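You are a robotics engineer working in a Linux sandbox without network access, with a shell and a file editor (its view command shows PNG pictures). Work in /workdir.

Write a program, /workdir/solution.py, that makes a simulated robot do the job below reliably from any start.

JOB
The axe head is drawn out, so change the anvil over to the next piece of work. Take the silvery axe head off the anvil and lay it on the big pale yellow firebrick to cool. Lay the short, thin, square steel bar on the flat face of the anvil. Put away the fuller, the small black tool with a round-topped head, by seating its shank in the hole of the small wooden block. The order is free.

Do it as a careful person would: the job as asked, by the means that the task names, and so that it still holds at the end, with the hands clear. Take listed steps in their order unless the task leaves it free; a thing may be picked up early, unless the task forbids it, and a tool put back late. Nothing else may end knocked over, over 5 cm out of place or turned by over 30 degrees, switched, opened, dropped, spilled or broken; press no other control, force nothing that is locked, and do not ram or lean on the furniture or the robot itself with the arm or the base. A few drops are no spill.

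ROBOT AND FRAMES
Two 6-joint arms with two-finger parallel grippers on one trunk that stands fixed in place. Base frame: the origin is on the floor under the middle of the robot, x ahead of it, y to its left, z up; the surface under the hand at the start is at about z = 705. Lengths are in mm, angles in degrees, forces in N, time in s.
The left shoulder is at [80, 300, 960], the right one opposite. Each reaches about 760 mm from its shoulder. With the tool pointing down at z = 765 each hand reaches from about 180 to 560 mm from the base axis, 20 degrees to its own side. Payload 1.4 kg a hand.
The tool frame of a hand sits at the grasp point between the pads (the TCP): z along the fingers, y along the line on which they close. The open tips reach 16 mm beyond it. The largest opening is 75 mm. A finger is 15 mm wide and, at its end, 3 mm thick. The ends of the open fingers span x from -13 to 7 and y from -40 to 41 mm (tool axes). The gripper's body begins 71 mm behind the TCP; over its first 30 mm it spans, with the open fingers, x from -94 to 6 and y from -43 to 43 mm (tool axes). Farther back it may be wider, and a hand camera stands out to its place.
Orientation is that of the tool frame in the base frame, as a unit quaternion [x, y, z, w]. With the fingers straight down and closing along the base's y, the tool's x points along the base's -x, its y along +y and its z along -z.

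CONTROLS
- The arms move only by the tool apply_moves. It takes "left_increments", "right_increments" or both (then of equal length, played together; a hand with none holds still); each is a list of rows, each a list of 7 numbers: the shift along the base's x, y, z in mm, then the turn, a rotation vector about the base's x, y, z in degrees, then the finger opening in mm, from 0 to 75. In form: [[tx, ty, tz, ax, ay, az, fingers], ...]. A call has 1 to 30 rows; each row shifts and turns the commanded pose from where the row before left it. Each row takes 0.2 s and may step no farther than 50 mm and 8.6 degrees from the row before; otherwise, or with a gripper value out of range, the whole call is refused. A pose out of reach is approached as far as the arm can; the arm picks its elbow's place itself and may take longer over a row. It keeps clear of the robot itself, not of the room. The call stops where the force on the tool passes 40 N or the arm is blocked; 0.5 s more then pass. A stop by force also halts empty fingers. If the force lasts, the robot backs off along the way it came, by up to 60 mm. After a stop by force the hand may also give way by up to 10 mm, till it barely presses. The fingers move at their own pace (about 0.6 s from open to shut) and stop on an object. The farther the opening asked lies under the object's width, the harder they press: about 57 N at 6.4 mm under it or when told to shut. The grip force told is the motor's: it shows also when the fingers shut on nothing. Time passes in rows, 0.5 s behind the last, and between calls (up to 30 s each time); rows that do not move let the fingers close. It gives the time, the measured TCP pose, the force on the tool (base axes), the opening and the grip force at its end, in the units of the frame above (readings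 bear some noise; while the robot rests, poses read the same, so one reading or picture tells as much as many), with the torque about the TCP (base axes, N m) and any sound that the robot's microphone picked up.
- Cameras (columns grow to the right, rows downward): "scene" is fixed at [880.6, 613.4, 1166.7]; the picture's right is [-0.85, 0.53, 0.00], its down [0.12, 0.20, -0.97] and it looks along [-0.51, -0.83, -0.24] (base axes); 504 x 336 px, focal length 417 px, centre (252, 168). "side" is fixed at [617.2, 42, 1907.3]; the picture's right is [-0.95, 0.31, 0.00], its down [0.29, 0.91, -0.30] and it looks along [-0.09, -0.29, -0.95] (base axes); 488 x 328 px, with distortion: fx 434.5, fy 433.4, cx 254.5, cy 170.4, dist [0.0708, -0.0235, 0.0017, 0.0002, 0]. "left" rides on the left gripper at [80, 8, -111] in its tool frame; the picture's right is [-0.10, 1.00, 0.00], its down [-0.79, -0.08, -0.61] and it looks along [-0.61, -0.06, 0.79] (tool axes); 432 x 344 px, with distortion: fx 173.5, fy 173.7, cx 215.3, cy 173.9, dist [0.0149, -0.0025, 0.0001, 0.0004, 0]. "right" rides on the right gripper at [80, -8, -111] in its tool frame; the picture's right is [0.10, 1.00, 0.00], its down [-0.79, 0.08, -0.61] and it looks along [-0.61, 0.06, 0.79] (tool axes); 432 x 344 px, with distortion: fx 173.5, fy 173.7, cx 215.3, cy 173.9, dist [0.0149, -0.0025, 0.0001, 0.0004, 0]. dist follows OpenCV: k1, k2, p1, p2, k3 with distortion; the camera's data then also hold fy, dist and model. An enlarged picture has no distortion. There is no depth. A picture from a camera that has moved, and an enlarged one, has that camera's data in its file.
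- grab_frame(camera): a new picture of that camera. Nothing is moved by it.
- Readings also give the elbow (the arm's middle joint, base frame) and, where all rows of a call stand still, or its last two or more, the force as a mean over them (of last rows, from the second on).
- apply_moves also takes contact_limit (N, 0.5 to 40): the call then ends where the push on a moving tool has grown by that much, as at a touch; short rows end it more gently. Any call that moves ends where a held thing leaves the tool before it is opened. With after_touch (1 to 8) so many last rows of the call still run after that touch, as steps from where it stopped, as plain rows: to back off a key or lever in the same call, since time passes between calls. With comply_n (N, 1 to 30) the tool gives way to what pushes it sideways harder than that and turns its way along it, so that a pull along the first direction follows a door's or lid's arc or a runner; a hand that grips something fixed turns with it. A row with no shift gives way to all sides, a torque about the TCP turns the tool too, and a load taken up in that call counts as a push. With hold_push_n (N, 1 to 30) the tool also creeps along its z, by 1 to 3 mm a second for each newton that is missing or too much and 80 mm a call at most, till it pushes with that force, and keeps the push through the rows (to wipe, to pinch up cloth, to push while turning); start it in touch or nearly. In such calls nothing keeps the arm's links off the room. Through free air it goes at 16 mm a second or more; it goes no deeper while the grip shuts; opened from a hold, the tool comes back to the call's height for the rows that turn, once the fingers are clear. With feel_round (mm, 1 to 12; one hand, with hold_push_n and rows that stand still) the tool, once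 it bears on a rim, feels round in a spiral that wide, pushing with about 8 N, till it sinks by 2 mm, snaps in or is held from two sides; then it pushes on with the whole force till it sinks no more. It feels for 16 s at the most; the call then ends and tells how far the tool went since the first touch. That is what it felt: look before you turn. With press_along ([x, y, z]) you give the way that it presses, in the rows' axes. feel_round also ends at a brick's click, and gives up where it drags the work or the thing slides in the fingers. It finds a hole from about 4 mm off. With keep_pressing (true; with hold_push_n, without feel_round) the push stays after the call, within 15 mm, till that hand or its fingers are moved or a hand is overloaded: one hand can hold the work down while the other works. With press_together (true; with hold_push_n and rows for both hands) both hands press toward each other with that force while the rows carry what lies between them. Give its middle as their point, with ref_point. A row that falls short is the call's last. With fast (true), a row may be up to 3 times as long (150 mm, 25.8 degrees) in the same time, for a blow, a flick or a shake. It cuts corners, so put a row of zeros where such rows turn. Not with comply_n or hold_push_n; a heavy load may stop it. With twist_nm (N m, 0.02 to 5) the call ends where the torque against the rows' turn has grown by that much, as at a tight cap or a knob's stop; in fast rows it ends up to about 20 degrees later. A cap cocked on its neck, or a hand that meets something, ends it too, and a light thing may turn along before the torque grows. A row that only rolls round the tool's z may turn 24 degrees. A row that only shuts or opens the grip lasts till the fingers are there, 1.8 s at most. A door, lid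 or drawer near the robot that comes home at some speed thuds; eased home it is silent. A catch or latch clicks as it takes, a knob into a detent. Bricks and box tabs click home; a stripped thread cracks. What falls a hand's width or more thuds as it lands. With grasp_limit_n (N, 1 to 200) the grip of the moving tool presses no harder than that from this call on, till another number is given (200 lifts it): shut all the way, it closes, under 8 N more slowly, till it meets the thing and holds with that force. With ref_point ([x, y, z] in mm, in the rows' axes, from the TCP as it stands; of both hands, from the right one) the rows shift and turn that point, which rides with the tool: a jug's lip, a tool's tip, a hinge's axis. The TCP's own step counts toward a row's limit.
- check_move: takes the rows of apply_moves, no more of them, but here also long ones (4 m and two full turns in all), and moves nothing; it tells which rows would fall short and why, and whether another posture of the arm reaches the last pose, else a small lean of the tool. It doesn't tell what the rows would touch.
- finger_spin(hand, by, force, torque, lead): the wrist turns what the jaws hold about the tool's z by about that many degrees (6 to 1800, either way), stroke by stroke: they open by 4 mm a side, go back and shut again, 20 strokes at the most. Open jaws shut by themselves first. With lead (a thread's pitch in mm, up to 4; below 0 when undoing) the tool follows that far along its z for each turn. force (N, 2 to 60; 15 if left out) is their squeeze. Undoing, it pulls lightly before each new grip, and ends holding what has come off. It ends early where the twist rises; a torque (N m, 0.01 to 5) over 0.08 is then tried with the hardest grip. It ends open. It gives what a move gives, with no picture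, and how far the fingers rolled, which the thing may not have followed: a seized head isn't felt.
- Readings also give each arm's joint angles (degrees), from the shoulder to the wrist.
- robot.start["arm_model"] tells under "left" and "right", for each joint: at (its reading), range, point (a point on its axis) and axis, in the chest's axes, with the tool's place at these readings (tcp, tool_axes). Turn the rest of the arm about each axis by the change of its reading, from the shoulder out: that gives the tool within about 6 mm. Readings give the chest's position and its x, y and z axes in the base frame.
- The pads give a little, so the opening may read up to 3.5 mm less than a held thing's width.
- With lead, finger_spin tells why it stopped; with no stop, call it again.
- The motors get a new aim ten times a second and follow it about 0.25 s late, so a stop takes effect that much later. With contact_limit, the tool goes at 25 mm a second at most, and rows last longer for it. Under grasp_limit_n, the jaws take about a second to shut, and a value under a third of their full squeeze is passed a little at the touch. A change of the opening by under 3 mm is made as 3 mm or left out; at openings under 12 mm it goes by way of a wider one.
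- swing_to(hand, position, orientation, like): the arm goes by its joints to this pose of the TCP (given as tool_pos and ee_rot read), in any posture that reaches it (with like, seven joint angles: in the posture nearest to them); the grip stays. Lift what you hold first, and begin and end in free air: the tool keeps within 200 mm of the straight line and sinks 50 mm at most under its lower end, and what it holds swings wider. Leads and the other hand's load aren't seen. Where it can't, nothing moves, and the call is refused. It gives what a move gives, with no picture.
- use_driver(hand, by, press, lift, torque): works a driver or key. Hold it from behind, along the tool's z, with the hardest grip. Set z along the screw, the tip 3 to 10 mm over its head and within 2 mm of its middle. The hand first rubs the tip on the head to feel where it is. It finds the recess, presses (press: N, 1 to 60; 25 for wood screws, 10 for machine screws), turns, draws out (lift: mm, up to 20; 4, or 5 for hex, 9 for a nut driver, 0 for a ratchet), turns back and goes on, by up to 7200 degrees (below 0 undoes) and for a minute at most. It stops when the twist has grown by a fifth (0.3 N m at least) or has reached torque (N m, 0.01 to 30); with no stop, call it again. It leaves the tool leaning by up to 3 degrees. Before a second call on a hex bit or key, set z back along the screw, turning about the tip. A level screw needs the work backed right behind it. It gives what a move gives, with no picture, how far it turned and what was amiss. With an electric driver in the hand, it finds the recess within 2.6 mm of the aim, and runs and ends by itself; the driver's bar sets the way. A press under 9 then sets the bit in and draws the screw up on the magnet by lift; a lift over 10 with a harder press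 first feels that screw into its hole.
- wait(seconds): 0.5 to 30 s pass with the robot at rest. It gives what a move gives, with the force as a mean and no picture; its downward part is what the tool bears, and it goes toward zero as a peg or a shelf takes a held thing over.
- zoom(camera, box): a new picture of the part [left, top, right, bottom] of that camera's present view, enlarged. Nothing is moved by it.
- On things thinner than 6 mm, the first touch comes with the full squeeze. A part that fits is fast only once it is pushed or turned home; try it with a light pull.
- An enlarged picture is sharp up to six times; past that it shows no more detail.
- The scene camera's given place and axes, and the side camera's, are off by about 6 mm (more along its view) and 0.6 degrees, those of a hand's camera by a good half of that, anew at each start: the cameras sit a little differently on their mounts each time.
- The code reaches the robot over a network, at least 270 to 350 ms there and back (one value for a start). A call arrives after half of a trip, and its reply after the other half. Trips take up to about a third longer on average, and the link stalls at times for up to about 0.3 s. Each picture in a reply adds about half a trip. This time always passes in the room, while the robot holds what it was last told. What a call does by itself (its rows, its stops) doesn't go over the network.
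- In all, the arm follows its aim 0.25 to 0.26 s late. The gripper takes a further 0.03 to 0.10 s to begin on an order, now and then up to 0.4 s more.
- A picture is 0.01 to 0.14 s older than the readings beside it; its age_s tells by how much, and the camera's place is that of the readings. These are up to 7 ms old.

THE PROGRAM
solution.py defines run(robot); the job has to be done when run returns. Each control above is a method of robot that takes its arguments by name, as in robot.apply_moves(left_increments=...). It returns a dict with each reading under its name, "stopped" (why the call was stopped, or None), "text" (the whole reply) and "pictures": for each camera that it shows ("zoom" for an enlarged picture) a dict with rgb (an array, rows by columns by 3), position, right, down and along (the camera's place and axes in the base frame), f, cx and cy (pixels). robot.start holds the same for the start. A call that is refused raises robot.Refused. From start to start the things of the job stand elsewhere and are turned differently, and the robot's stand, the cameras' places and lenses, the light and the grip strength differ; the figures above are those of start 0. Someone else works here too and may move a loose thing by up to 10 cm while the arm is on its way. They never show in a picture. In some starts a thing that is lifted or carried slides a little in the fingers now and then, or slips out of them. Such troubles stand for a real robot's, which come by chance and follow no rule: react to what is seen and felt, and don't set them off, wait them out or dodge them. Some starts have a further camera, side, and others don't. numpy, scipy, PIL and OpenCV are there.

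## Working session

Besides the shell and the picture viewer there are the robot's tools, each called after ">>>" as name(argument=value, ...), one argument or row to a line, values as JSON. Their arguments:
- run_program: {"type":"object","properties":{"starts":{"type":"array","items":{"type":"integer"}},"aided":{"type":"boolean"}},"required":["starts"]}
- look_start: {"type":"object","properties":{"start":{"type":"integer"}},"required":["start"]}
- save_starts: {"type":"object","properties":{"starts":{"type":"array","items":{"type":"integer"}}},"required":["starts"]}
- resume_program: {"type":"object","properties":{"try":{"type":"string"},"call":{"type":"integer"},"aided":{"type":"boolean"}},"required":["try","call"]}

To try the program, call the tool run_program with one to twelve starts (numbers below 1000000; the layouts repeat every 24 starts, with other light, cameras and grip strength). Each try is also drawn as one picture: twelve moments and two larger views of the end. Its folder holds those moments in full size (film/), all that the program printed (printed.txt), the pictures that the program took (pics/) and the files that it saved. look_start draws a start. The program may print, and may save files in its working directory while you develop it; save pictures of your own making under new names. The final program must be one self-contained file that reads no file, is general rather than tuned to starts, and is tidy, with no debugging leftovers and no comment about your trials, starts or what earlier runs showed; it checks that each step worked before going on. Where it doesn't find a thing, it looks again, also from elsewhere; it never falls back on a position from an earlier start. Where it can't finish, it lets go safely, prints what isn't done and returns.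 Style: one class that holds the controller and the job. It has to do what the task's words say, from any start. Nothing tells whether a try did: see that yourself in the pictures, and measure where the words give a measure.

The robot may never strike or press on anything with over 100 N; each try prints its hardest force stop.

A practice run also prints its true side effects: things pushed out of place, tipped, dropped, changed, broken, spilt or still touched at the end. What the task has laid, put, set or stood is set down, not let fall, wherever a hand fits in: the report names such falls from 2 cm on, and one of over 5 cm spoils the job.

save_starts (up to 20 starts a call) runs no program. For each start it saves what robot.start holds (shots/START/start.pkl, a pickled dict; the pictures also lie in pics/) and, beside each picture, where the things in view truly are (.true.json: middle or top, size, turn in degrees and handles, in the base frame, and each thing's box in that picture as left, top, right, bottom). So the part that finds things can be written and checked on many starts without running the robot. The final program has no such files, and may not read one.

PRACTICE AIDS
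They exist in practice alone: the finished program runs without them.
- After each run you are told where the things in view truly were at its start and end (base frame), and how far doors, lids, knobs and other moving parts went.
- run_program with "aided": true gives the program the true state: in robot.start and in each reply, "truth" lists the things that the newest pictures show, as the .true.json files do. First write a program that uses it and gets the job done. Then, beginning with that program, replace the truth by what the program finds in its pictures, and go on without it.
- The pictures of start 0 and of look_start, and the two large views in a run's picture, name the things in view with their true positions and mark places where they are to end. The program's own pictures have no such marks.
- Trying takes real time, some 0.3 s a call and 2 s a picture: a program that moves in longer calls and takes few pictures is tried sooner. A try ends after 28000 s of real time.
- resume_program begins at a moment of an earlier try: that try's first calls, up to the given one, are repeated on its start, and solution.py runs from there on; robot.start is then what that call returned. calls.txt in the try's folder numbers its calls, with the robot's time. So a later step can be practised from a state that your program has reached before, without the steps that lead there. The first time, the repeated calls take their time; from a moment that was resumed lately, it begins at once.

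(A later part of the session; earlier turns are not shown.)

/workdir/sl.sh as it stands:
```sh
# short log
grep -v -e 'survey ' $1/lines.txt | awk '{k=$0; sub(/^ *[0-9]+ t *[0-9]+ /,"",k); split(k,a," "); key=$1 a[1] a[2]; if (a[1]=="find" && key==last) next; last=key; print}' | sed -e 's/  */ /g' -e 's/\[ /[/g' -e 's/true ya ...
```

>>> run_program(
  starts=[64,65,66,67,68,69,70,71,72,73,74,75],
  aided=true,
)

```text
start 64: the program ran to its end; ended at 519 s after 143 calls; force stops 0; side effects: none; picture: runs/033_start64/film.png
truly, at the start (base frame, mm): axe head forging middle [712.0, -335.0, 926.0], turned -169.0 degrees; yellow firebrick middle [495.0, -141.0, 737.0], turned -135.0 degrees; short square bar middle [580.0, -453.0, 711.0], turned -45.0 degrees; anvil face top [682.0, -331.0, 920.0], turned -79.0 degrees; bottom fuller middle [537.0, 85.0, 740.0], turned -90.0 degrees; hole in the wooden block top [460.0, -389.0, 714.0], turned -135.0 degrees; lid middle [385.0, -470.0, 781.0], turned -135.0 degrees; borax tub middle [385.0, -470.0, 744.0], turned -135.0 degrees; cross-pein hammer middle [665.0, 396.0, 721.0], turned -135.0 degrees; oil tin lid middle [477.0, -598.0, 910.0], turned -135.0 degrees; quench oil tin middle [477.0, -598.0, 800.0], turned -135.0 degrees; ball-pein hammer middle [154.0, -115.0, 717.0], turned -135.0 degrees; forge door middle [166.0, -661.0, 887.0], turned to 0.0 degrees (shut 0.0, open 100.0)
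truly, at the end (base frame, mm): axe head forging middle [490.0, -151.0, 781.0], turned -136.0 degrees; yellow firebrick middle [495.0, -141.0, 737.0], turned -135.0 degrees; short square bar middle [670.0, -336.0, 926.0], turned 1.0 degrees; anvil face top [682.0, -331.0, 920.0], turned -79.0 degrees; bottom fuller middle [460.0, -390.0, 749.0], turned -135.0 degrees; hole in the wooden block top [460.0, -389.0, 714.0], turned -135.0 degrees; cross-pein hammer middle [665.0, 396.0, 721.0], turned -135.0 degrees; lid middle [385.0, -470.0, 781.0], turned -135.0 degrees; oil tin lid middle [477.0, -598.0, 910.0], turned -135.0 degrees; borax tub middle [385.0, -470.0, 744.0], turned -135.0 degrees; quench oil tin middle [477.0, -598.0, 800.0], turned -135.0 degrees; forge door middle [166.0, -661.0, 887.0], turned to 0.0 degrees (shut 0.0, open 100.0)
truly, parts that move: forge door turns from 0 (shut) to 100 (open) degrees: 0 at the start, 0 to 0 on the way, 0 at the end
calls 143 stops 0 cpu 105

start 65: the program ran to its end; ended at 532 s after 147 calls; force stops 0; side effects: none; picture: runs/033_start65/film.png
truly, at the start (base frame, mm): axe head forging middle [712.0, -335.0, 926.0], turned -169.0 degrees; yellow firebrick middle [495.0, -141.0, 737.0], turned -135.0 degrees; short square bar middle [580.0, -453.0, 711.0], turned -45.0 degrees; anvil face top [682.0, -331.0, 920.0], turned -79.0 degrees; bottom fuller middle [537.0, 85.0, 740.0], turned -90.0 degrees; hole in the wooden block top [460.0, -389.0, 714.0], turned -135.0 degrees; lid middle [385.0, -470.0, 781.0], turned -135.0 degrees; borax tub middle [385.0, -470.0, 744.0], turned -135.0 degrees; cross-pein hammer middle [665.0, 396.0, 721.0], turned -135.0 degrees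; oil tin lid middle [477.0, -598.0, 910.0], turned -135.0 degrees; quench oil tin middle [477.0, -598.0, 800.0], turned -135.0 degrees; ball-pein hammer middle [154.0, -115.0, 717.0], turned -135.0 degrees; forge door middle [166.0, -661.0, 887.0], turned to 0.0 degrees (shut 0.0, open 100.0)
truly, at the end (base frame, mm): axe head forging middle [484.0, -159.0, 781.0], turned -136.0 degrees; yellow firebrick middle [495.0, -141.0, 737.0], turned -135.0 degrees; short square bar middle [675.0, -332.0, 926.0], turned 2.0 degrees; anvil face top [682.0, -331.0, 920.0], turned -79.0 degrees; bottom fuller middle [460.0, -390.0, 749.0], turned 135.0 degrees; hole in the wooden block top [460.0, -389.0, 714.0], turned -135.0 degrees; cross-pein hammer middle [665.0, 396.0, 721.0], turned -135.0 degrees; lid middle [385.0, -470.0, 781.0], turned -135.0 degrees; oil tin lid middle [477.0, -598.0, 910.0], turned -135.0 degrees; borax tub middle [385.0, -470.0, 744.0], turned -135.0 degrees; quench oil tin middle [477.0, -598.0, 800.0], turned -135.0 degrees; forge door middle [166.0, -661.0, 887.0], turned to 0.0 degrees (shut 0.0, open 100.0)
truly, parts that move: forge door turns from 0 (shut) to 100 (open) degrees: 0 at the start, 0 to 0 on the way, 0 at the end
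calls 147 stops 0 cpu 108

start 66: the program ran to its end; ended at 536 s after 143 calls; force stops 0; side effects: none; picture: runs/033_start66/film.png
truly, at the start (base frame, mm): axe head forging middle [712.0, -335.0, 926.0], turned -169.0 degrees; yellow firebrick middle [495.0, -141.0, 737.0], turned -135.0 degrees; short square bar middle [580.0, -453.0, 711.0], turned -45.0 degrees; anvil face top [682.0, -331.0, 920.0], turned -79.0 degrees; bottom fuller middle [537.0, 85.0, 740.0], turned -90.0 degrees; hole in the wooden block top [460.0, -389.0, 714.0], turned -135.0 degrees; lid middle [385.0, -470.0, 781.0], turned -135.0 degrees; borax tub middle [385.0, -470.0, 744.0], turned -135.0 degrees; cross-pein hammer middle [665.0, 396.0, 721.0], turned -135.0 degrees; oil tin lid middle [477.0, -598.0, 910.0], turned -135.0 degrees; quench oil tin middle [477.0, -598.0, 800.0], turned -135.0 degrees; ball-pein hammer middle [154.0, -115.0, 717.0], turned -135.0 degrees; forge door middle [166.0, -661.0, 887.0], turned to 0.0 degrees (shut 0.0, open 100.0)
truly, at the end (base frame, mm): axe head forging middle [491.0, -150.0, 781.0], turned -135.0 degrees; yellow firebrick middle [495.0, -141.0, 737.0], turned -135.0 degrees; short square bar middle [680.0, -331.0, 926.0], turned 1.0 degrees; anvil face top [682.0, -331.0, 920.0], turned -79.0 degrees; bottom fuller middle [460.0, -389.0, 749.0], turned -136.0 degrees; hole in the wooden block top [460.0, -389.0, 714.0], turned -135.0 degrees; cross-pein hammer middle [665.0, 396.0, 721.0], turned -135.0 degrees; lid middle [385.0, -470.0, 781.0], turned -135.0 degrees; oil tin lid middle [477.0, -598.0, 910.0], turned -135.0 degrees; borax tub middle [385.0, -470.0, 744.0], turned -135.0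 degrees; quench oil tin middle [477.0, -598.0, 800.0], turned -135.0 degrees; forge door middle [166.0, -661.0, 887.0], turned to 0.0 degrees (shut 0.0, open 100.0)
truly, parts that move: forge door turns from 0 (shut) to 100 (open) degrees: 0 at the start, 0 to 0 on the way, 0 at the end
calls 143 stops 0 cpu 107

start 67: the program ran to its end; ended at 762 s after 214 calls; force stops 0; side effects: none; picture: runs/033_start67/film.png
truly, at the start (base frame, mm): axe head forging middle [712.0, -406.0, 926.0], turned -169.0 degrees; yellow firebrick middle [495.0, -212.0, 737.0], turned -135.0 degrees; short square bar middle [580.0, -523.0, 711.0], turned -45.0 degrees; anvil face top [682.0, -401.0, 920.0], turned -79.0 degrees; bottom fuller middle [537.0, 14.0, 740.0], turned -90.0 degrees; hole in the wooden block top [460.0, -460.0, 714.0], turned -135.0 degrees; cross-pein hammer middle [665.0, 326.0, 721.0], turned -135.0 degrees; lid middle [385.0, -541.0, 781.0], turned -135.0 degrees; borax tub middle [385.0, -541.0, 744.0], turned -135.0 degrees; ball-pein hammer middle [154.0, -186.0, 717.0], turned -135.0 degrees; oil tin lid middle [477.0, -668.0, 910.0], turned -135.0 degrees; quench oil tin middle [477.0, -668.0, 800.0], turned -135.0 degrees
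truly, at the end (base frame, mm): axe head forging middle [478.0, -230.0, 781.0], turned -135.0 degrees; yellow firebrick middle [495.0, -212.0, 737.0], turned -135.0 degrees; short square bar middle [676.0, -406.0, 926.0], turned 1.0 degrees; anvil face top [682.0, -401.0, 920.0], turned -79.0 degrees; bottom fuller middle [461.0, -460.0, 749.0], turned 136.0 degrees; hole in the wooden block top [460.0, -460.0, 714.0], turned -135.0 degrees; cross-pein hammer middle [665.0, 326.0, 721.0], turned -135.0 degrees; lid middle [385.0, -541.0, 781.0], turned -135.0 degrees; oil tin lid middle [477.0, -668.0, 910.0], turned -135.0 degrees; borax tub middle [385.0, -541.0, 744.0], turned -135.0 degrees; quench oil tin middle [477.0, -668.0, 800.0], turned -135.0 degrees; forge door middle [166.0, -732.0, 887.0], turned to 0.0 degrees (shut 0.0, open 100.0)
truly, parts that move: forge door turns from 0 (shut) to 100 (open) degrees: 0 at the start, 0 to 0 on the way, 0 at the end
calls 214 stops 0 cpu 134

start 68: the program ran to its end; ended at 527 s after 147 calls; force stops 0; side effects: none; picture: runs/033_start68/film.png
truly, at the start (base frame, mm): axe head forging middle [712.0, -406.0, 926.0], turned -169.0 degrees; yellow firebrick middle [495.0, -212.0, 737.0], turned -135.0 degrees; short square bar middle [580.0, -523.0, 711.0], turned -45.0 degrees; anvil face top [682.0, -401.0, 920.0], turned -79.0 degrees; bottom fuller middle [537.0, 14.0, 740.0], turned -90.0 degrees; hole in the wooden block top [460.0, -460.0, 714.0], turned -135.0 degrees; forge door middle [166.0, -732.0, 887.0], turned to 0.0 degrees (shut 0.0, open 100.0); lid middle [385.0, -541.0, 781.0], turned -135.0 degrees; cross-pein hammer middle [665.0, 326.0, 721.0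], turned -135.0 degrees; borax tub middle [385.0, -541.0, 744.0], turned -135.0 degrees; ball-pein hammer middle [154.0, -186.0, 717.0], turned -135.0 degrees; oil tin lid middle [477.0, -668.0, 910.0], turned -135.0 degrees; quench oil tin middle [477.0, -668.0, 800.0], turned -135.0 degrees; forge gas knob middle [30.0, -862.0, 780.0], turned to 0.0 degrees (shut 0.0, open 90.0)
truly, at the end (base frame, mm): axe head forging middle [484.0, -229.0, 781.0], turned -134.0 degrees; yellow firebrick middle [495.0, -212.0, 737.0], turned -135.0 degrees; short square bar middle [677.0, -405.0, 926.0], turned -10.0 degrees; anvil face top [682.0, -401.0, 920.0], turned -79.0 degrees; bottom fuller middle [460.0, -460.0, 749.0], turned -136.0 degrees; hole in the wooden block top [460.0, -460.0, 714.0], turned -135.0 degrees; cross-pein hammer middle [665.0, 326.0, 721.0], turned -135.0 degrees; lid middle [385.0, -541.0, 781.0], turned -135.0 degrees; oil tin lid middle [477.0, -668.0, 910.0], turned -135.0 degrees; borax tub middle [385.0, -541.0, 744.0], turned -135.0 degrees; quench oil tin middle [477.0, -668.0, 800.0], turned -135.0 degrees; forge door middle [166.0, -732.0, 887.0], turned to 0.0 degrees (shut 0.0, open 100.0)
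truly, parts that move: forge door turns from 0 (shut) to 100 (open) degrees: 0 at the start, 0 to 0 on the way, 0 at the end; forge gas knob turns from 0 (shut) to 90 (open) degrees: 0 at the start, 0 to 0 on the way, 0 at the end; calliper leg turns from 0 (shut) to 60 (open) degrees: 0 at the start, 0 to 0 on the way, 0 at the end
calls 147 stops 0 cpu 109

start 69: the program ran to its end; ended at 723 s after 191 calls; force stops 0; side effects: none; picture: runs/033_start69/film.png
truly, at the start (base frame, mm): axe head forging middle [712.0, -335.0, 926.0], turned -169.0 degrees; yellow firebrick middle [495.0, -141.0, 737.0], turned -135.0 degrees; short square bar middle [580.0, -453.0, 711.0], turned -45.0 degrees; anvil face top [682.0, -331.0, 920.0], turned -79.0 degrees; bottom fuller middle [537.0, 85.0, 740.0], turned -90.0 degrees; hole in the wooden block top [460.0, -389.0, 714.0], turned -135.0 degrees; lid middle [385.0, -470.0, 781.0], turned -135.0 degrees; borax tub middle [385.0, -470.0, 744.0], turned -135.0 degrees; cross-pein hammer middle [665.0, 396.0, 721.0], turned -135.0 degrees; oil tin lid middle [477.0, -598.0, 910.0], turned -135.0 degrees; quench oil tin middle [477.0, -598.0, 800.0], turned -135.0 degrees; ball-pein hammer middle [154.0, -115.0, 717.0], turned -135.0 degrees; forge door middle [166.0, -661.0, 887.0], turned to 0.0 degrees (shut 0.0, open 100.0)
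truly, at the end (base frame, mm): axe head forging middle [493.0, -150.0, 781.0], turned -135.0 degrees; yellow firebrick middle [495.0, -141.0, 737.0], turned -135.0 degrees; short square bar middle [682.0, -331.0, 926.0], turned 2.0 degrees; anvil face top [682.0, -331.0, 920.0], turned -79.0 degrees; bottom fuller middle [460.0, -390.0, 749.0], turned -135.0 degrees; hole in the wooden block top [460.0, -389.0, 714.0], turned -135.0 degrees; cross-pein hammer middle [665.0, 396.0, 721.0], turned -135.0 degrees; lid middle [385.0, -470.0, 781.0], turned -135.0 degrees; oil tin lid middle [477.0, -598.0, 910.0], turned -135.0 degrees; borax tub middle [385.0, -470.0, 744.0], turned -135.0 degrees; quench oil tin middle [477.0, -598.0, 800.0], turned -135.0 degrees; forge door middle [166.0, -661.0, 887.0], turned to 0.0 degrees (shut 0.0, open 100.0)
truly, parts that move: forge door turns from 0 (shut) to 100 (open) degrees: 0 at the start, 0 to 0 on the way, 0 at the end
calls 191 stops 0 cpu 153

start 70: the program ran to its end; ended at 575 s after 151 calls; force stops 0; side effects: none; picture: runs/033_start70/film.png
truly, at the start (base frame, mm): axe head forging middle [712.0, -335.0, 926.0], turned -169.0 degrees; yellow firebrick middle [495.0, -141.0, 737.0], turned -135.0 degrees; short square bar middle [580.0, -453.0, 711.0], turned -45.0 degrees; anvil face top [682.0, -331.0, 920.0], turned -79.0 degrees; bottom fuller middle [537.0, 85.0, 740.0], turned -90.0 degrees; hole in the wooden block top [460.0, -389.0, 714.0], turned -135.0 degrees; lid middle [385.0, -470.0, 781.0], turned -135.0 degrees; borax tub middle [385.0, -470.0, 744.0], turned -135.0 degrees; cross-pein hammer middle [665.0, 396.0, 721.0], turned -135.0 degrees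; oil tin lid middle [477.0, -598.0, 910.0], turned -135.0 degrees; quench oil tin middle [477.0, -598.0, 800.0], turned -135.0 degrees; ball-pein hammer middle [154.0, -115.0, 717.0], turned -135.0 degrees; forge door middle [166.0, -661.0, 887.0], turned to 0.0 degrees (shut 0.0, open 100.0)
truly, at the end (base frame, mm): axe head forging middle [499.0, -145.0, 781.0], turned -135.0 degrees; yellow firebrick middle [495.0, -141.0, 737.0], turned -135.0 degrees; short square bar middle [678.0, -334.0, 926.0], turned 0.0 degrees; anvil face top [682.0, -331.0, 920.0], turned -79.0 degrees; bottom fuller middle [461.0, -389.0, 749.0], turned -135.0 degrees; hole in the wooden block top [460.0, -389.0, 714.0], turned -135.0 degrees; cross-pein hammer middle [665.0, 396.0, 721.0], turned -135.0 degrees; lid middle [385.0, -470.0, 781.0], turned -135.0 degrees; oil tin lid middle [477.0, -598.0, 910.0], turned -135.0 degrees; borax tub middle [385.0, -470.0, 744.0], turned -135.0 degrees; quench oil tin middle [477.0, -598.0, 800.0], turned -135.0 degrees; forge door middle [166.0, -661.0, 887.0], turned to 0.0 degrees (shut 0.0, open 100.0)
truly, parts that move: forge door turns from 0 (shut) to 100 (open) degrees: 0 at the start, 0 to 0 on the way, 0 at the end; calliper leg turns from 0 (shut) to 60 (open) degrees: 0 at the start, 0 to 0 on the way, 0 at the end
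calls 151 stops 0 cpu 112

start 71: the program ran to its end; ended at 549 s after 153 calls; force stops 0; side effects: none; picture: runs/033_start71/film.png
truly, at the start (base frame, mm): axe head forging middle [712.0, -335.0, 926.0], turned -169.0 degrees; yellow firebrick middle [495.0, -141.0, 737.0], turned -135.0 degrees; short square bar middle [580.0, -453.0, 711.0], turned -45.0 degrees; anvil face top [682.0, -331.0, 920.0], turned -79.0 degrees; bottom fuller middle [537.0, 85.0, 740.0], turned -90.0 degrees; hole in the wooden block top [460.0, -389.0, 714.0], turned -135.0 degrees; lid middle [385.0, -470.0, 781.0], turned -135.0 degrees; borax tub middle [385.0, -470.0, 744.0], turned -135.0 degrees; cross-pein hammer middle [665.0, 396.0, 721.0], turned -135.0 degrees; oil tin lid middle [477.0, -598.0, 910.0], turned -135.0 degrees; quench oil tin middle [477.0, -598.0, 800.0], turned -135.0 degrees; ball-pein hammer middle [154.0, -115.0, 717.0], turned -135.0 degrees; forge door middle [166.0, -661.0, 887.0], turned to 0.0 degrees (shut 0.0, open 100.0)
truly, at the end (base frame, mm): axe head forging middle [498.0, -143.0, 781.0], turned -135.0 degrees; yellow firebrick middle [495.0, -141.0, 737.0], turned -135.0 degrees; short square bar middle [670.0, -335.0, 926.0], turned 1.0 degrees; anvil face top [682.0, -331.0, 920.0], turned -79.0 degrees; bottom fuller middle [460.0, -389.0, 749.0], turned -135.0 degrees; hole in the wooden block top [460.0, -389.0, 714.0], turned -135.0 degrees; cross-pein hammer middle [665.0, 396.0, 721.0], turned -135.0 degrees; lid middle [385.0, -470.0, 781.0], turned -135.0 degrees; oil tin lid middle [477.0, -598.0, 910.0], turned -135.0 degrees; borax tub middle [385.0, -470.0, 744.0], turned -135.0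 degrees; quench oil tin middle [477.0, -598.0, 800.0], turned -135.0 degrees; forge door middle [166.0, -661.0, 887.0], turned to 0.0 degrees (shut 0.0, open 100.0)
truly, parts that move: forge door turns from 0 (shut) to 100 (open) degrees: 0 at the start, 0 to 0 on the way, 0 at the end; calliper leg turns from 0 (shut) to 60 (open) degrees: 0 at the start, 0 to 0 on the way, 0 at the end
calls 153 stops 0 cpu 112

start 72: the program ran to its end; ended at 635 s after 200 calls; force stops 0; side effects: none; picture: runs/033_start72/film.png
truly, at the start (base frame, mm): axe head forging middle [712.0, -406.0, 926.0], turned -169.0 degrees; yellow firebrick middle [495.0, -212.0, 737.0], turned -135.0 degrees; short square bar middle [580.0, -523.0, 711.0], turned -45.0 degrees; anvil face top [682.0, -401.0, 920.0], turned -79.0 degrees; bottom fuller middle [537.0, 14.0, 740.0], turned -90.0 degrees; hole in the wooden block top [460.0, -460.0, 714.0], turned -135.0 degrees; forge door middle [166.0, -732.0, 887.0], turned to 0.0 degrees (shut 0.0, open 100.0); cross-pein hammer middle [665.0, 326.0, 721.0], turned -135.0 degrees; lid middle [385.0, -541.0, 781.0], turned -135.0 degrees; borax tub middle [385.0, -541.0, 744.0], turned -135.0 degrees; ball-pein hammer middle [154.0, -186.0, 717.0], turned -135.0 degrees; oil tin lid middle [477.0, -668.0, 910.0], turned -135.0 degrees; quench oil tin middle [477.0, -668.0, 800.0], turned -135.0 degrees; wax brush middle [-172.0, -557.0, 711.0], turned -50.0 degrees
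truly, at the end (base frame, mm): axe head forging middle [490.0, -223.0, 781.0], turned -135.0 degrees; yellow firebrick middle [495.0, -212.0, 737.0], turned -135.0 degrees; short square bar middle [678.0, -404.0, 926.0], turned -6.0 degrees; anvil face top [682.0, -401.0, 920.0], turned -79.0 degrees; bottom fuller middle [461.0, -460.0, 749.0], turned -135.0 degrees; hole in the wooden block top [460.0, -460.0, 714.0], turned -135.0 degrees; cross-pein hammer middle [665.0, 326.0, 721.0], turned -135.0 degrees; lid middle [385.0, -541.0, 781.0], turned -135.0 degrees; oil tin lid middle [477.0, -668.0, 910.0], turned -135.0 degrees; borax tub middle [385.0, -541.0, 744.0], turned -135.0 degrees; quench oil tin middle [477.0, -668.0, 800.0], turned -135.0 degrees; forge door middle [166.0, -732.0, 887.0], turned to 0.0 degrees (shut 0.0, open 100.0)
truly, parts that move: forge door turns from 0 (shut) to 100 (open) degrees: 0 at the start, 0 to 0 on the way, 0 at the end; calliper leg turns from 0 (shut) to 60 (open) degrees: 0 at the start, 0 to 0 on the way, 0 at the end
calls 200 stops 0 cpu 108

start 73: the program ran to its end; ended at 512 s after 147 calls; force stops 0; side effects: none; picture: runs/033_start73/film.png
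truly, at the start (base frame, mm): axe head forging middle [712.0, -335.0, 926.0], turned -169.0 degrees; yellow firebrick middle [495.0, -141.0, 737.0], turned -135.0 degrees; short square bar middle [580.0, -453.0, 711.0], turned -45.0 degrees; anvil face top [682.0, -331.0, 920.0], turned -79.0 degrees; bottom fuller middle [537.0, 85.0, 740.0], turned -90.0 degrees; hole in the wooden block top [460.0, -389.0, 714.0], turned -135.0 degrees; lid middle [385.0, -470.0, 781.0], turned -135.0 degrees; borax tub middle [385.0, -470.0, 744.0], turned -135.0 degrees; cross-pein hammer middle [665.0, 396.0, 721.0], turned -135.0 degrees; oil tin lid middle [477.0, -598.0, 910.0], turned -135.0 degrees; quench oil tin middle [477.0, -598.0, 800.0], turned -135.0 degrees; ball-pein hammer middle [154.0, -115.0, 717.0], turned -135.0 degrees; forge door middle [166.0, -661.0, 887.0], turned to 0.0 degrees (shut 0.0, open 100.0)
truly, at the end (base frame, mm): axe head forging middle [487.0, -150.0, 781.0], turned -136.0 degrees; yellow firebrick middle [495.0, -141.0, 737.0], turned -135.0 degrees; short square bar middle [685.0, -331.0, 926.0], turned 1.0 degrees; anvil face top [682.0, -331.0, 920.0], turned -79.0 degrees; bottom fuller middle [461.0, -389.0, 749.0], turned -135.0 degrees; hole in the wooden block top [460.0, -389.0, 714.0], turned -135.0 degrees; cross-pein hammer middle [665.0, 396.0, 721.0], turned -135.0 degrees; lid middle [385.0, -470.0, 781.0], turned -135.0 degrees; oil tin lid middle [477.0, -598.0, 910.0], turned -135.0 degrees; borax tub middle [385.0, -470.0, 744.0], turned -135.0 degrees; quench oil tin middle [477.0, -598.0, 800.0], turned -135.0 degrees; forge door middle [166.0, -661.0, 887.0], turned to 0.0 degrees (shut 0.0, open 100.0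)
truly, parts that move: forge door turns from 0 (shut) to 100 (open) degrees: 0 at the start, 0 to 0 on the way, 0 at the end; calliper leg turns from 0 (shut) to 60 (open) degrees: 0 at the start, 0 to 0 on the way, 0 at the end
calls 147 stops 0 cpu 101

start 74: the program ran to its end; ended at 763 s after 232 calls; force stops 0; side effects: axe head was dropped, not set down; picture: runs/033_start74/film.png
truly, at the start (base frame, mm): axe head forging middle [712.0, -406.0, 926.0], turned -169.0 degrees; yellow firebrick middle [495.0, -212.0, 737.0], turned -135.0 degrees; short square bar middle [580.0, -523.0, 711.0], turned -45.0 degrees; anvil face top [682.0, -401.0, 920.0], turned -79.0 degrees; bottom fuller middle [537.0, 14.0, 740.0], turned -90.0 degrees; hole in the wooden block top [460.0, -460.0, 714.0], turned -135.0 degrees; cross-pein hammer middle [665.0, 326.0, 721.0], turned -135.0 degrees; lid middle [385.0, -541.0, 781.0], turned -135.0 degrees; borax tub middle [385.0, -541.0, 744.0], turned -135.0 degrees; ball-pein hammer middle [154.0, -186.0, 717.0], turned -135.0 degrees; oil tin lid middle [477.0, -668.0, 910.0], turned -135.0 degrees; quench oil tin middle [477.0, -668.0, 800.0], turned -135.0 degrees
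truly, at the end (base frame, mm): axe head forging middle [534.0, -185.0, 779.0], turned -178.0 degrees; yellow firebrick middle [495.0, -212.0, 737.0], turned -135.0 degrees; short square bar middle [679.0, -404.0, 926.0], turned -10.0 degrees; anvil face top [682.0, -401.0, 920.0], turned -79.0 degrees; bottom fuller middle [461.0, -460.0, 749.0], turned 136.0 degrees; hole in the wooden block top [460.0, -460.0, 714.0], turned -135.0 degrees; cross-pein hammer middle [665.0, 326.0, 721.0], turned -135.0 degrees; lid middle [386.0, -543.0, 781.0], turned -138.0 degrees; oil tin lid middle [477.0, -668.0, 910.0], turned -135.0 degrees; borax tub middle [386.0, -543.0, 744.0], turned -138.0 degrees; quench oil tin middle [477.0, -668.0, 800.0], turned -135.0 degrees; forge door middle [166.0, -732.0, 887.0], turned to 0.0 degrees (shut 0.0, open 100.0)
truly, parts that move: forge door turns from 0 (shut) to 100 (open) degrees: 0 at the start, 0 to 0 on the way, 0 at the end; calliper leg turns from 0 (shut) to 60 (open) degrees: 0 at the start, 0 to 0 on the way, 0 at the end
calls 232 stops 2 cpu 158

start 75: the program ran to its end; ended at 1138 s after 267 calls; force stops 0; side effects: none; picture: runs/033_start75/film.png
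truly, at the start (base frame, mm): axe head forging middle [712.0, -335.0, 926.0], turned -169.0 degrees; yellow firebrick middle [495.0, -141.0, 737.0], turned -135.0 degrees; short square bar middle [580.0, -453.0, 711.0], turned -45.0 degrees; anvil face top [682.0, -331.0, 920.0], turned -79.0 degrees; bottom fuller middle [537.0, 85.0, 740.0], turned -90.0 degrees; hole in the wooden block top [460.0, -389.0, 714.0], turned -135.0 degrees; lid middle [385.0, -470.0, 781.0], turned -135.0 degrees; borax tub middle [385.0, -470.0, 744.0], turned -135.0 degrees; cross-pein hammer middle [665.0, 396.0, 721.0], turned -135.0 degrees; oil tin lid middle [477.0, -598.0, 910.0], turned -135.0 degrees; quench oil tin middle [477.0, -598.0, 800.0], turned -135.0 degrees; ball-pein hammer middle [154.0, -115.0, 717.0], turned -135.0 degrees; forge door middle [166.0, -661.0, 887.0], turned to 0.0 degrees (shut 0.0, open 100.0)
truly, at the end (base frame, mm): axe head forging middle [497.0, -143.0, 781.0], turned -133.0 degrees; yellow firebrick middle [495.0, -141.0, 737.0], turned -135.0 degrees; short square bar middle [675.0, -335.0, 926.0], turned 1.0 degrees; anvil face top [682.0, -331.0, 920.0], turned -79.0 degrees; bottom fuller middle [685.0, 35.0, 740.0], turned -94.0 degrees; hole in the wooden block top [460.0, -389.0, 714.0], turned -135.0 degrees; lid middle [385.0, -470.0, 781.0], turned -135.0 degrees; oil tin lid middle [477.0, -598.0, 910.0], turned -135.0 degrees; borax tub middle [385.0, -470.0, 744.0], turned -135.0 degrees; quench oil tin middle [477.0, -598.0, 800.0], turned -135.0 degrees; forge door middle [166.0, -661.0, 887.0], turned to 0.0 degrees (shut 0.0, open 100.0); cross-pein hammer middle [665.0, 396.0, 721.0], turned -135.0 degrees
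truly, parts that move: forge door turns from 0 (shut) to 100 (open) degrees: 0 at the start, 0 to 0 on the way, 0 at the end; calliper leg turns from 0 (shut) to 60 (open) degrees: 0 at the start, 0 to 0 on the way, 0 at the end; vice jaw slides from 0 (shut) to 80 (open) mm: 0 at the start, 0 to 0 on the way, 0 at the end
Not done: the fuller is not seen seated in its block.
calls 267 stops 2 cpu 528
```

```bash
cd /workdir && sh sl.sh runs/033_start74 220 | grep -v -e 'miss False' -e lag -e arrive | head -70; cat runs/033_start74/printed.txt
```

```text
 18 t 62 find axe [719.4 -405. 918.8] y 13 t 0 s 0.81 err [7.4 1. -7.2] T -169 t 0
 18 t 62 plan right axe [732.9 -401.5 935.2] y -160 t 115 s 6.40 ch [-0. 0. 0.] [0. -0. -0.]
 28 t 86 rec axe [722.3 -397.4 923.7] y 13 t 0 s 0.76 err [10.3 8.6 -2.3] T -169 t 0
 34 t 100 rec axe [721.3 -397.5 927.8] y 13 t 0 s 0.28 err [9.3 8.5 1.8] T -169 t 0
 34 t 100 grasp axe [723. -397.7 924.6] y 13 t 0 s 0.00 gaps [74.9, 74.9]
 38 t 109 held axe [719.3 -396.2 951.8] y 10 t 23 s 0.00 err [10.3 8.8 7.8] T -165 t 3 ch [-8.6 -0.2 -6.2] [0.3 -24.3 3. ]
 38 t 109 goal axe [490.9 -211. 776.1] y 46 t 3 s 5.47
 41 t 122 rec brick [492.4 -210.5 734. ] y 46 t 0 s 0.80 err [-2.6 1.5 -3. ] T -135 t 0
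 42 t 122 held axe [488.5 -214.1 868.4] y 46 t 2 s 0.00 err [5.5 11.9 4.4] T -132 t 23 ch [-0. -0.2 -0.1] [-0.1 0.4 -0.7]
 42 t 122 goal axe [492.1 -210.8 776.6] y 46 t 3 s 4.20
 45 t 131 held axe [500.3 -207.6 811.8] y 46 t 5 s 0.00 err [4.3 13.4 2.8] T -132 t 19 ch [0.4 -0. 0.9] [-0. 0.6 -0.1]
 45 t 131 goal axe [492.1 -210.8 776.6] y 46 t 3 s 4.03
 miss True [-4.6 -1. -3.2 -0.1 1. 0.1]
 50 t 146 rec brick [499.6 -213.2 746.4] y 46 t 0 s 0.33 err [4.6 -1.2 9.4] T -135 t 0
 55 t 158 find brick [492.7 -212.4 731.6] y 45 t 0 s 0.43 err [-2.3 -0.4 -5.4] T -135 t 0
 59 t 167 find brick [492.6 -211.7 732.8] y 45 t 0 s 0.51 err [-2.4 0.3 -4.2] T -135 t 0
 60 t 167 held axe [424.7 -175.7 980.8] y 11 t 36 s 0.00 err [-3.3 3.3 38.8] T -159 t 45 ch [0.4 -0. 0.4] [-0.1 0.1 0.2]
 60 t 167 goal axe [492.3 -212. 779.8] y 45 t 3 s 4.49
 miss True [-0. -1.6 -1.4 -0.1 0.2 -0.1]
 STOP 61 'stopped in row 15 (right hand): the held thing left the tool; the commanded pose is now th'
 71 t 195 find brick [492.2 -211.5 732.1] y 46 t 0 s 1.22 err [-2.8 0.5 -4.9] T -135 t 0
 75 t 203 find axe [534.9 -182.8 779.4] y 1 t 180 s 0.46 err [-8.1 0.2 0.4] T 179 t 172
 75 t 203 plan right axe [548.3 -207.3 788.1] y 174 t 140 s 5.30 ch [0. -0. 0.] [-0. -0. 0.]
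 78 t 227 rec axe [537.5 -183. 772.4] y -1 t 180 s 0.58 err [-5.5 0. -6.6] T 179 t 172
 81 t 240 rec axe [539.3 -185.1 770.7] y -2 t 180 s 0.53 err [-3.7 -2.1 -8.3] T 179 t 172
 81 t 240 grasp axe [538.7 -181.5 780.5] y -1 t 179 s 0.00 gaps [74.9, 74.9]
 miss True [0. 0.7 -1.7 -0.1 0.2 -0. ]
 STOP 84 'stopped in row 11 (right hand): the held thing left the tool; the commanded pose is now th'
 94 t 272 find brick [492.2 -211.4 733.4] y 46 t 0 s 1.23 err [-2.8 0.6 -3.6] T -135 t 0
 98 t 279 find axe [526.2 -185.5 780.6] y 3 t 180 s 0.47 err [-7.8 -0.5 1.6] T -178 t 172
102 t 298 find bar [580.9 -522.3 705.7] y 136 t 0 s 0.85 err [0.9 0.7 -5.3] T -45 t 0
102 t 298 plan right bar [580.9 -522.3 722. ] y 136 t 145 s 8.47 ch [0. -0. 0.] [0. 0. 0.]
105 t 312 rec bar [580. -521.8 708.4] y 136 t 0 s 0.54 err [-0. 1.2 -2.6] T -45 t 0
109 t 326 rec bar [580.1 -521.6 708.3] y 136 t 0 s 0.10 err [34.1 41.4 -2.7] T -44 t 0
116 t 344 find bar [545.9 -561.5 708. ] y 137 t 0 s 0.61 err [-0.1 1.5 -3. ] T -44 t 0
116 t 344 plan right bar [547.6 -559.7 727.1] y 143 t 152 s 17.41 ch [-0. 0. 5.4] [13. 0. 0.]
119 t 360 rec bar [538.6 -558.9 696. ] y 137 t 0 s 0.49 err [-7.4 4.1 -15. ] T -44 t 0
122 t 372 rec bar [540.1 -559.8 699.8] y 136 t 0 s 0.38 err [-5.9 3.2 -11.2] T -44 t 0
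124 t 379 grasp bar [543.2 -560.8 707.9] y 137 t 1 s 0.00 gaps [23.8, 74.9]
 draw [0. 0. 0.] 19.99828508200219
134 t 403 find bar [545.1 -564.6 710.6] y 137 t 3 s 0.76 err [1.1 0.4 -0.4] T -44 t 0
134 t 403 plan right bar [517.1 -535.5 731.8] y 162 t 160 s 20.25 ch [40.3 0.1 3.1] [14. 2. 21.2]
137 t 419 rec bar [545.8 -566.3 713.8] y 137 t 3 s 0.63 err [1.8 -1.3 2.8] T -44 t 0
140 t 430 rec bar [543.6 -563.4 709.1] y 138 t 3 s 0.45 err [-0.4 1.6 -1.9] T -44 t 0
142 t 437 grasp bar [549.1 -567.5 708.3] y 137 t 3 s 0.00 gaps [24.1, 74.9]
 draw [20. 20. 0.] 5.746952225725869
152 t 464 find bar [565.1 -533.2 710.5] y 160 t 3 s 0.74 err [1.1 0.8 -0.5] T -21 t 0
152 t 464 plan right bar [565.5 -533.6 726.7] y 159 t 143 s 7.59 ch [0. -0. 0.] [0. -0. 0.]
155 t 483 rec bar [563.4 -532. 706.8] y 160 t 3 s 0.48 err [-0.6 2. -4.2] T -21 t 0
159 t 497 rec bar [564.1 -533.2 710.7] y 160 t 3 s 0.34 err [0.1 0.8 -0.3] T -21 t 0
161 t 504 grasp bar [564.5 -532.9 708.4] y 160 t 3 s 0.00 gaps [24.1, 74.9]
165 t 512 held bar [565.2 -533.8 739.3] y 160 t 2 s 0.00 err [3.2 0.2 -1.7] T -21 t 0 ch [-2.7 -0.8 0.3] [-0.4 -1.9 -0.1]
165 t 512 goal bar [679.1 -399.4 927.2] y 171 t 9 s 1.76
168 t 521 held bar [680.6 -402.6 1023.1] y 171 t 14 s 0.00 err [2.6 3.4 -2.9] T -10 t 15 ch [-0.1 -0.1 0.6] [-0. -0.4 -0.1]
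168 t 521 goal bar [679.1 -399.4 927.2] y 171 t 9 s 1.31
173 t 546 laid bar [683.1 -400.7 933.1] y 171 t 11 s 0.00 gaps [11.2, 74.9]
180 t 562 find bar [683.9 -402.5 920.8] y 171 t 0 s 0.72 err [4.9 1.5 -5.2] T -10 t 0
184 t 575 find fuller [531.4 16.1 738.8] y -179 t 0 s 0.84 err [-5.6 2.1 -1.2] T -90 t 0
184 t 575 plan right fuller [531.1 36.4 730. ] y -89 t 145 s 5.86 ch [0. -0. -0.] [0. 0. 0.]
187 t 595 rec fuller [532.5 16.5 742.6] y -180 t 0 s 0.70 err [-4.5 2.5 2.6] T -90 t 0
190 t 606 rec fuller [533.5 17. 741.5] y -180 t 0 s 0.67 err [-3.5 3. 1.5] T -90 t 0
190 t 606 grasp fuller [533. 16.8 744.1] y -180 t 0 s 0.00 gaps [74.9, 74.9]
194 t 614 held fuller [529.3 13.5 761.2] y -180 t 3 s 0.00 err [-3.7 1.5 -0.8] T -90 t 1 ch [-0.7 -0.9 1.9] [-0.6 1.7 0.2]
194 t 614 goal fuller [458.2 -459.1 745.2] y 46 t 0 s 3.49
198 t 636 rec block [459.1 -461.9 724.7] y -134 t 0 s 0.73
199 t 636 held fuller [460.9 -461.2 833.5] y 46 t 12 s 0.00 err [-0.1 -1.2 -0.5] T 136 t 12 ch [8. 0. 6.3] [0.3 -11.6 -0.6]
199 t 636 goal fuller [459.1 -461.9 745.7] y 46 t 0 s 0.41
202 t 646 held fuller [455.8 -461.5 796. ] y 46 t 0 s 0.00 err [0.8 -0.5 0. ] T 135 t 1 ch [0.6 -0. 0.2] [-0. 0.2 -0.1]
202 t 646 rec block [460.1 -460.9 725. ] y -134 t 0 s 0.81
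 end [-3.7 -2.2 13.6]
calls 232 stops 2 cpu 158
```

```bash
cd /workdir && sh sl.sh runs/033_start75 220 | grep -v -e 'miss False' -e ' goal ' -e lag -e arrive | head -120
```

```text
 18 t 62 find axe [720.2 -334.6 913.7] y 11 t 0 s 0.81 err [8.2 0.4 -12.3] T -169 t 0
 18 t 62 plan right axe [734.4 -331.2 927.3] y -162 t 120 s 5.98 ch [0. 0. 0.] [-0. -0. -0.]
 21 t 79 rec axe [722.7 -327.6 916.9] y 12 t 0 s 0.78 err [10.7 7.4 -9.1] T -169 t 0
 25 t 93 rec axe [723.5 -331. 921.4] y 11 t 0 s 0.32 err [11.5 4. -4.6] T -169 t 0
 25 t 93 grasp axe [722.5 -329. 914.6] y 11 t 0 s 0.00 gaps [74.9, 74.9]
 29 t 102 held axe [717.7 -330.5 929.3] y 10 t 7 s 0.00 err [10.7 2.5 -11.7] T -168 t 2 ch [1.3 0.1 -0.1] [-0.1 -8.9 2.3]
 32 t 116 rec brick [493.3 -138. 728.5] y 45 t 0 s 0.77 err [-1.7 3. -8.5] T -135 t 0
 33 t 116 held axe [488.2 -144.8 855.9] y 44 t 2 s 0.00 err [5.2 9.2 -12.1] T -134 t 7 ch [0.7 0.1 0. ] [0.1 0.3 -0.1]
 39 t 145 laid axe [503.4 -132.2 777.5] y 46 t 6 s 0.00 gaps [31.3, 74.9]
 46 t 164 find brick [491.9 -140.9 728.6] y 45 t 0 s 1.26 err [-3.1 0.1 -8.4] T -135 t 0
 50 t 171 find axe [492.6 -144.6 776. ] y 48 t 3 s 0.57 err [-4.4 -1.6 -5. ] T -133 t 4
 54 t 191 find bar [577.1 -453. 702. ] y 135 t 0 s 0.82 err [-2.9 -0. -9. ] T -45 t 0
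 54 t 191 plan right bar [577.1 -453. 722. ] y 135 t 145 s 7.49 ch [0. 0. -0.] [0. 0. 0.]
 58 t 209 rec bar [576.4 -453.3 705.8] y 135 t 0 s 0.51 err [-3.6 -0.3 -5.2] T -45 t 0
 61 t 222 rec bar [576.9 -452.7 705.5] y 135 t 0 s 0.47 err [-3.1 0.3 -5.5] T -45 t 0
 63 t 229 grasp bar [581.8 -455. 706.7] y 135 t 1 s 0.00 gaps [24.1, 74.9]
 67 t 236 held bar [573.6 -453. 729. ] y 134 t 2 s 0.00 err [-1.4 1. -6. ] T -45 t 1 ch [0.3 -0.2 0.3] [-0.2 -0.9 0.5]
 side step [0. -15. 0.]
 70 t 250 held bar [680.9 -332.9 1009.1] y 170 t 21 s 0.00 err [-1.1 3.1 -11.9] T -10 t 19 ch [5.1 0.5 2. ] [-0.7 -1.2 0.4]
 75 t 274 laid bar [671.5 -333.9 921.8] y -179 t 16 s 0.00 gaps [11.2, 74.9]
 82 t 290 find bar [678.5 -334.8 916.8] y 1 t 0 s 0.81 err [3.5 0.2 -9.2] T 1 t 0
 86 t 301 find fuller [534.1 86.1 734. ] y -180 t 0 s 0.79 err [-2.9 1.1 -6. ] T -90 t 0
 86 t 301 plan right fuller [556.3 86.2 726.8] y -180 t 135 s 8.00 ch [-0. -0. 0.] [-0. -0. -0.]
 89 t 317 rec fuller [538.6 84.3 736.3] y 180 t 0 s 0.94 err [1.6 -0.7 -3.7] T -90 t 0
 93 t 331 rec fuller [538.6 86.8 736.2] y -180 t 0 s 0.72 err [1.6 1.8 -3.8] T -90 t 0
 93 t 331 grasp fuller [539.4 85.7 739.2] y 180 t 0 s 0.00 gaps [74.9, 74.9]
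 miss True [0.9 -0.2 1.4 0.1 -0. -0. ]
 STOP 96 'stopped in row 11 (right hand): the held thing left the tool; the commanded pose is now th'
106 t 364 find fuller [535.3 85.6 735.2] y -1 t 0 s 0.80 err [-3.7 0.6 -4.8] T -91 t 0
106 t 364 plan right fuller [557.5 85.2 726.8] y 179 t 135 s 11.01 ch [-0. -0. 0.] [0. -0. 0.]
109 t 396 rec fuller [538.9 85.7 736.3] y -1 t 0 s 0.90 err [-0.1 0.7 -3.7] T -91 t 0
113 t 410 rec fuller [539.6 86.2 736.4] y -1 t 0 s 0.74 err [0.6 1.2 -3.6] T -91 t 0
113 t 410 grasp fuller [537.9 85.2 734.7] y -1 t 0 s 0.00 gaps [74.9, 74.9]
117 t 418 held fuller [536.7 81.7 752.6] y -1 t 2 s 0.00 err [1.7 0.7 -3.4] T -91 t 1 ch [0.9 0.2 0.9] [-0.1 0.3 -0.2]
 miss True [0.7 -1.4 -5.1 -0.5 0.3 -0.2]
 STOP 119 'stopped in row 8 (right hand): the held thing left the tool; the commanded pose is now the'
130 t 458 find fuller [676.5 46.1 720.5] y -3 t 73 s 0.43 err [-8.5 11.1 -19.5] T -94 t 180
134 t 494 find fuller [678.7 32.1 725.6] y -61 t 90 s 0.33 err [-6.3 -2.9 -14.4] T -94 t 180
138 t 515 find fuller [679.9 32.1 724.4] y -60 t 90 s 0.33 err [-5.1 -2.9 -15.6] T -94 t 180
174 t 669 find fuller [560.7 -261.1 725.6] y -92 t 90 s 0.36 err [-124.3 -296.1 -14.4] T -94 t 180
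178 t 693 find fuller [585.2 -381.3 739.9] y 101 t 0 s 0.28 err [-99.8 -416.3 -0.1] T -94 t 180
182 t 712 find fuller [671.7 26.1 724.6] y -91 t 73 s 0.33 err [-13.3 -8.9 -15.4] T -94 t 180
192 t 758 find fuller [748.3 -120.8 724. ] y -71 t 73 s 0.31 err [63.3 -155.8 -16. ] T -94 t 180
196 t 778 find brick [492.4 -141. 729.8] y 45 t 0 s 1.12 err [-2.6 -0. -7.2] T -135 t 0
200 t 786 find axe [493.3 -143.8 774.8] y 47 t 3 s 0.55 err [-3.7 -0.8 -6.2] T -133 t 4
204 t 814 find bar [680.1 -334.9 915.7] y 1 t 0 s 0.92 err [5.1 0.1 -10.3] T 1 t 0
208 t 827 find fuller [678.1 31.9 725.9] y -61 t 90 s 0.37 err [-6.9 -3.1 -14.1] T -94 t 180
212 t 864 find fuller [710.3 40.4 726.1] y -155 t 71 s 0.32 err [25.3 5.4 -13.9] T -94 t 180
216 t 879 find fuller [679.8 32. 729.1] y -66 t 122 s 0.31 err [-5.2 -3. -10.9] T -94 t 180
254 t1040 find fuller [737.8 -211.6 740.5] y 83 t 0 s 0.35 err [52.8 -246.6 0.5] T -94 t 180
258 t1068 find fuller [673.4 -237. 941.7] y 83 t 0 s 0.27 err [-11.6 -272. 201.7] T -94 t 180
262 t1088 find fuller [568.5 -221. 927.2] y 156 t 71 s 0.36 err [-116.5 -256. 187.2] T -94 t 180
266 t1116 find fuller [723.7 -212.1 933. ] y -83 t 121 s 0.37 err [38.7 -247.1 193. ] T -94 t 180
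errors [array([-2.2, 0. , -1.4, -1.3, 3.7, -6.4]), array([2.5, -0.1, -0.6, -1.5, 1.4, 5.9])]
```

```bash
cd /workdir && cat lv.py; ls runs/033_start74/film runs/033_start75/film; cat sl.sh; cat dev.py
```

```text
exec(open('ld.py').read())
def loadlog(run):
    d=pickle.load(open(f'runs/{run}/log.pkl','rb')); out=[]
    for what,name,F,score,views,truth,call,frames in d['log']:
        for v in views:
            if not hasattr(v,'tone'): v.tone=np.log(v.rgb.astype(np.float32)+12); v.soft=cv2.GaussianBlur(v.tone,(0,0),.5+v.f/600); v.clear=v.clear.astype(np.float32); v.past_hand=vars(v).get('past_hand',v.clear).astype(np.float32)
        things={k:Record(name=k,shape=KINDS[k],frame=f) for k,f in frames.items() if f is not None}
        out.append(Record(what=what,name=name,frame=F,score=score,views=views,truth=truth,call=call,things=things,others=[t for k,t in things.items() if k!=name]))
    return out,d
def pic(e,i=-1,box=None,F=None):
    v=Record(**vars(e.views[i]))
    if e.what=='held': v.clear=v.past_hand
    im=draw(v,[(KINDS[e.name],e.frame if F is None else F)],box); im=cv2.resize(im,(432,344) if box is None else (344,344),interpolation=cv2.INTER_AREA)
    cv2.putText(im,f'{e.call} {e.what} {e.name} {e.score:.2f}',(4,16),0,.5,(0,255,255),1); return im
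if __name__=='__main__':
    ims=[]
    for a in sys.argv[1:]:
        if '_' in a: log,_=loadlog(a); continue
        c,*n=a.split(':'); e=[e for e in log if e.call==int(c) and e.views and (not n or n[0] in (e.name,e.what))][0]
        ims+=[pic(e,i) for i in range(len(e.views))][-2:]
    montage(ims,4,'pics/a.png')
runs/033_start74/film:
00_0s.png
01_24s.png
02_79s.png
03_103s.png
04_134s.png
05_173s.png
06_240s.png
07_312s.png
08_399s.png
09_504s.png
10_622s.png
11_763s.png

runs/033_start75/film:
00_0s.png
01_25s.png
02_91s.png
03_126s.png
04_164s.png
05_222s.png
06_298s.png
07_391s.png
08_491s.png
09_661s.png
10_910s.png
11_1138s.png
# short log
grep -v -e 'survey ' $1/lines.txt | awk '{k=$0; sub(/^ *[0-9]+ t *[0-9]+ /,"",k); split(k,a," "); key=$1 a[1] a[2]; if (a[1]=="find" && key==last) next; last=key; print}' | sed -e 's/  */ /g' -e 's/\[ /[/g' -e 's/true yaw/T/' -e 's/tilt/t/g' -e 's/yaw/y/' -e 's/recognise/rec/' | cut -c1-${2:-150}


# ---- development tail
import pickle, time, copy
np.set_printoptions(precision=1, suppress=True, linewidth=200)
NAMES=dict(tin='quench oil tin',tub='lid',brick='yellow firebrick',block='hole in the wooden block',anvil='anvil face',bar='short square bar',fuller='bottom fuller',axe='axe head forging')
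class Spy:
    def __init__(s, robot):
        s.r = robot; s.start = robot.start; s.Refused = robot.Refused; s.calls = []; s.t=0; s.truth = {t['name']: t for t in robot.start.get('truth', [])}; s.notes=[]
    def __getattr__(s, name):
        def call(**k):
            r = getattr(s.r, name)(**k)
            for t in r.get('truth', []): s.truth[t['name']] = t
            s.t=r.get('time_s',s.t)
            s.calls.append((name, k, {a: b for a, b in r.items() if a not in ('truth','pictures')}))
            if r.get('stopped') or 'out of reach' in r.get('text',''): m=f"   STOP {len(s.calls)} {(r['stopped'] or r['text'][r['text'].find('out of reach')+40:])[:90]!r}"; s.notes.append(m)
            return r
        return call
class Dev(AnvilChange):
    log=[]; lines=[]
    def report(s,what,thing,fit,views):
        F=fit.frame; t=s.robot.truth.get(NAMES[thing.name]); c=placed(F,thing.shape.middle)
        m=f"{len(s.robot.calls):3d} t{s.robot.t:4.0f} {what:10s} {thing.name:6s} {c} yaw {np.degrees(np.arctan2(F[1,0],F[0,0])):.0f} tilt {np.degrees(np.arccos(np.clip(F[2,2],-1,1))):.0f} s {fit.score:.2f}"
        if t and views and 'centre' in t: m+=f"  err {c-t['centre']} true yaw {t['yaw']:.0f} tilt {t['tilt']}"
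        if hasattr(fit,'change'): m+=f" ch {fit.change[:3,3]} {turn_between(np.eye(4),fit.change)}"
        if what=='laid' or what=='grasp': m+=f" gaps {[a.gap for a in s.arms]}"
        s.lines+=s.robot.notes; s.robot.notes.clear(); s.lines.append(m); open('lines.txt','w').write('\n'.join(s.lines)+'\n'); s.log.append((what,thing.name,F.copy(),fit.score,list(views),dict(s.robot.truth),len(s.robot.calls),{k:copy.copy(t.frame) for k,t in s.things.items()}))
    def say(s,*a): s.lines.append(' '.join(map(str,a)))
    def dump(s):
        for e in s.log:
            for v in e[4]:
                for k in ('tone','marks','soft'): vars(v).pop(k,None)
                v.clear=np.uint8(v.clear); v.past_hand=np.uint8(v.past_hand)
        for a in s.arms: a.stations=a.survey=a.thing=None
        pickle.dump(dict(log=s.log,calls=s.robot.calls,arms=s.arms,unknown=s.unknown),open('log.pkl','wb')); open('lines.txt','w').write('\n'.join(s.lines+s.robot.notes)+'\n')
def run(robot):
    spy=Spy(robot); resumed=robot.start['time_s']>1
    if resumed: spy.start=dict(robot.start,pictures={c:spy.grab_frame(camera=c)['pictures'][c] for c in ('left','right')})
    job=Dev(spy); t=time.process_time()
    if resumed:
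        global TIME_LIMIT; TIME_LIMIT=job.time+900
        for x in (job.axe,job.bar): x.touched=True
        for a in job.arms: a.adrift=True
    try: job.run()
    finally: job.say('errors',[a.error[[3,4,5,12,13,14]] for a in job.arms]); job.dump(); print('calls',len(job.robot.calls),'stops',sum('STOP' in l for l in job.lines),'cpu',round(time.process_time()-t))
```

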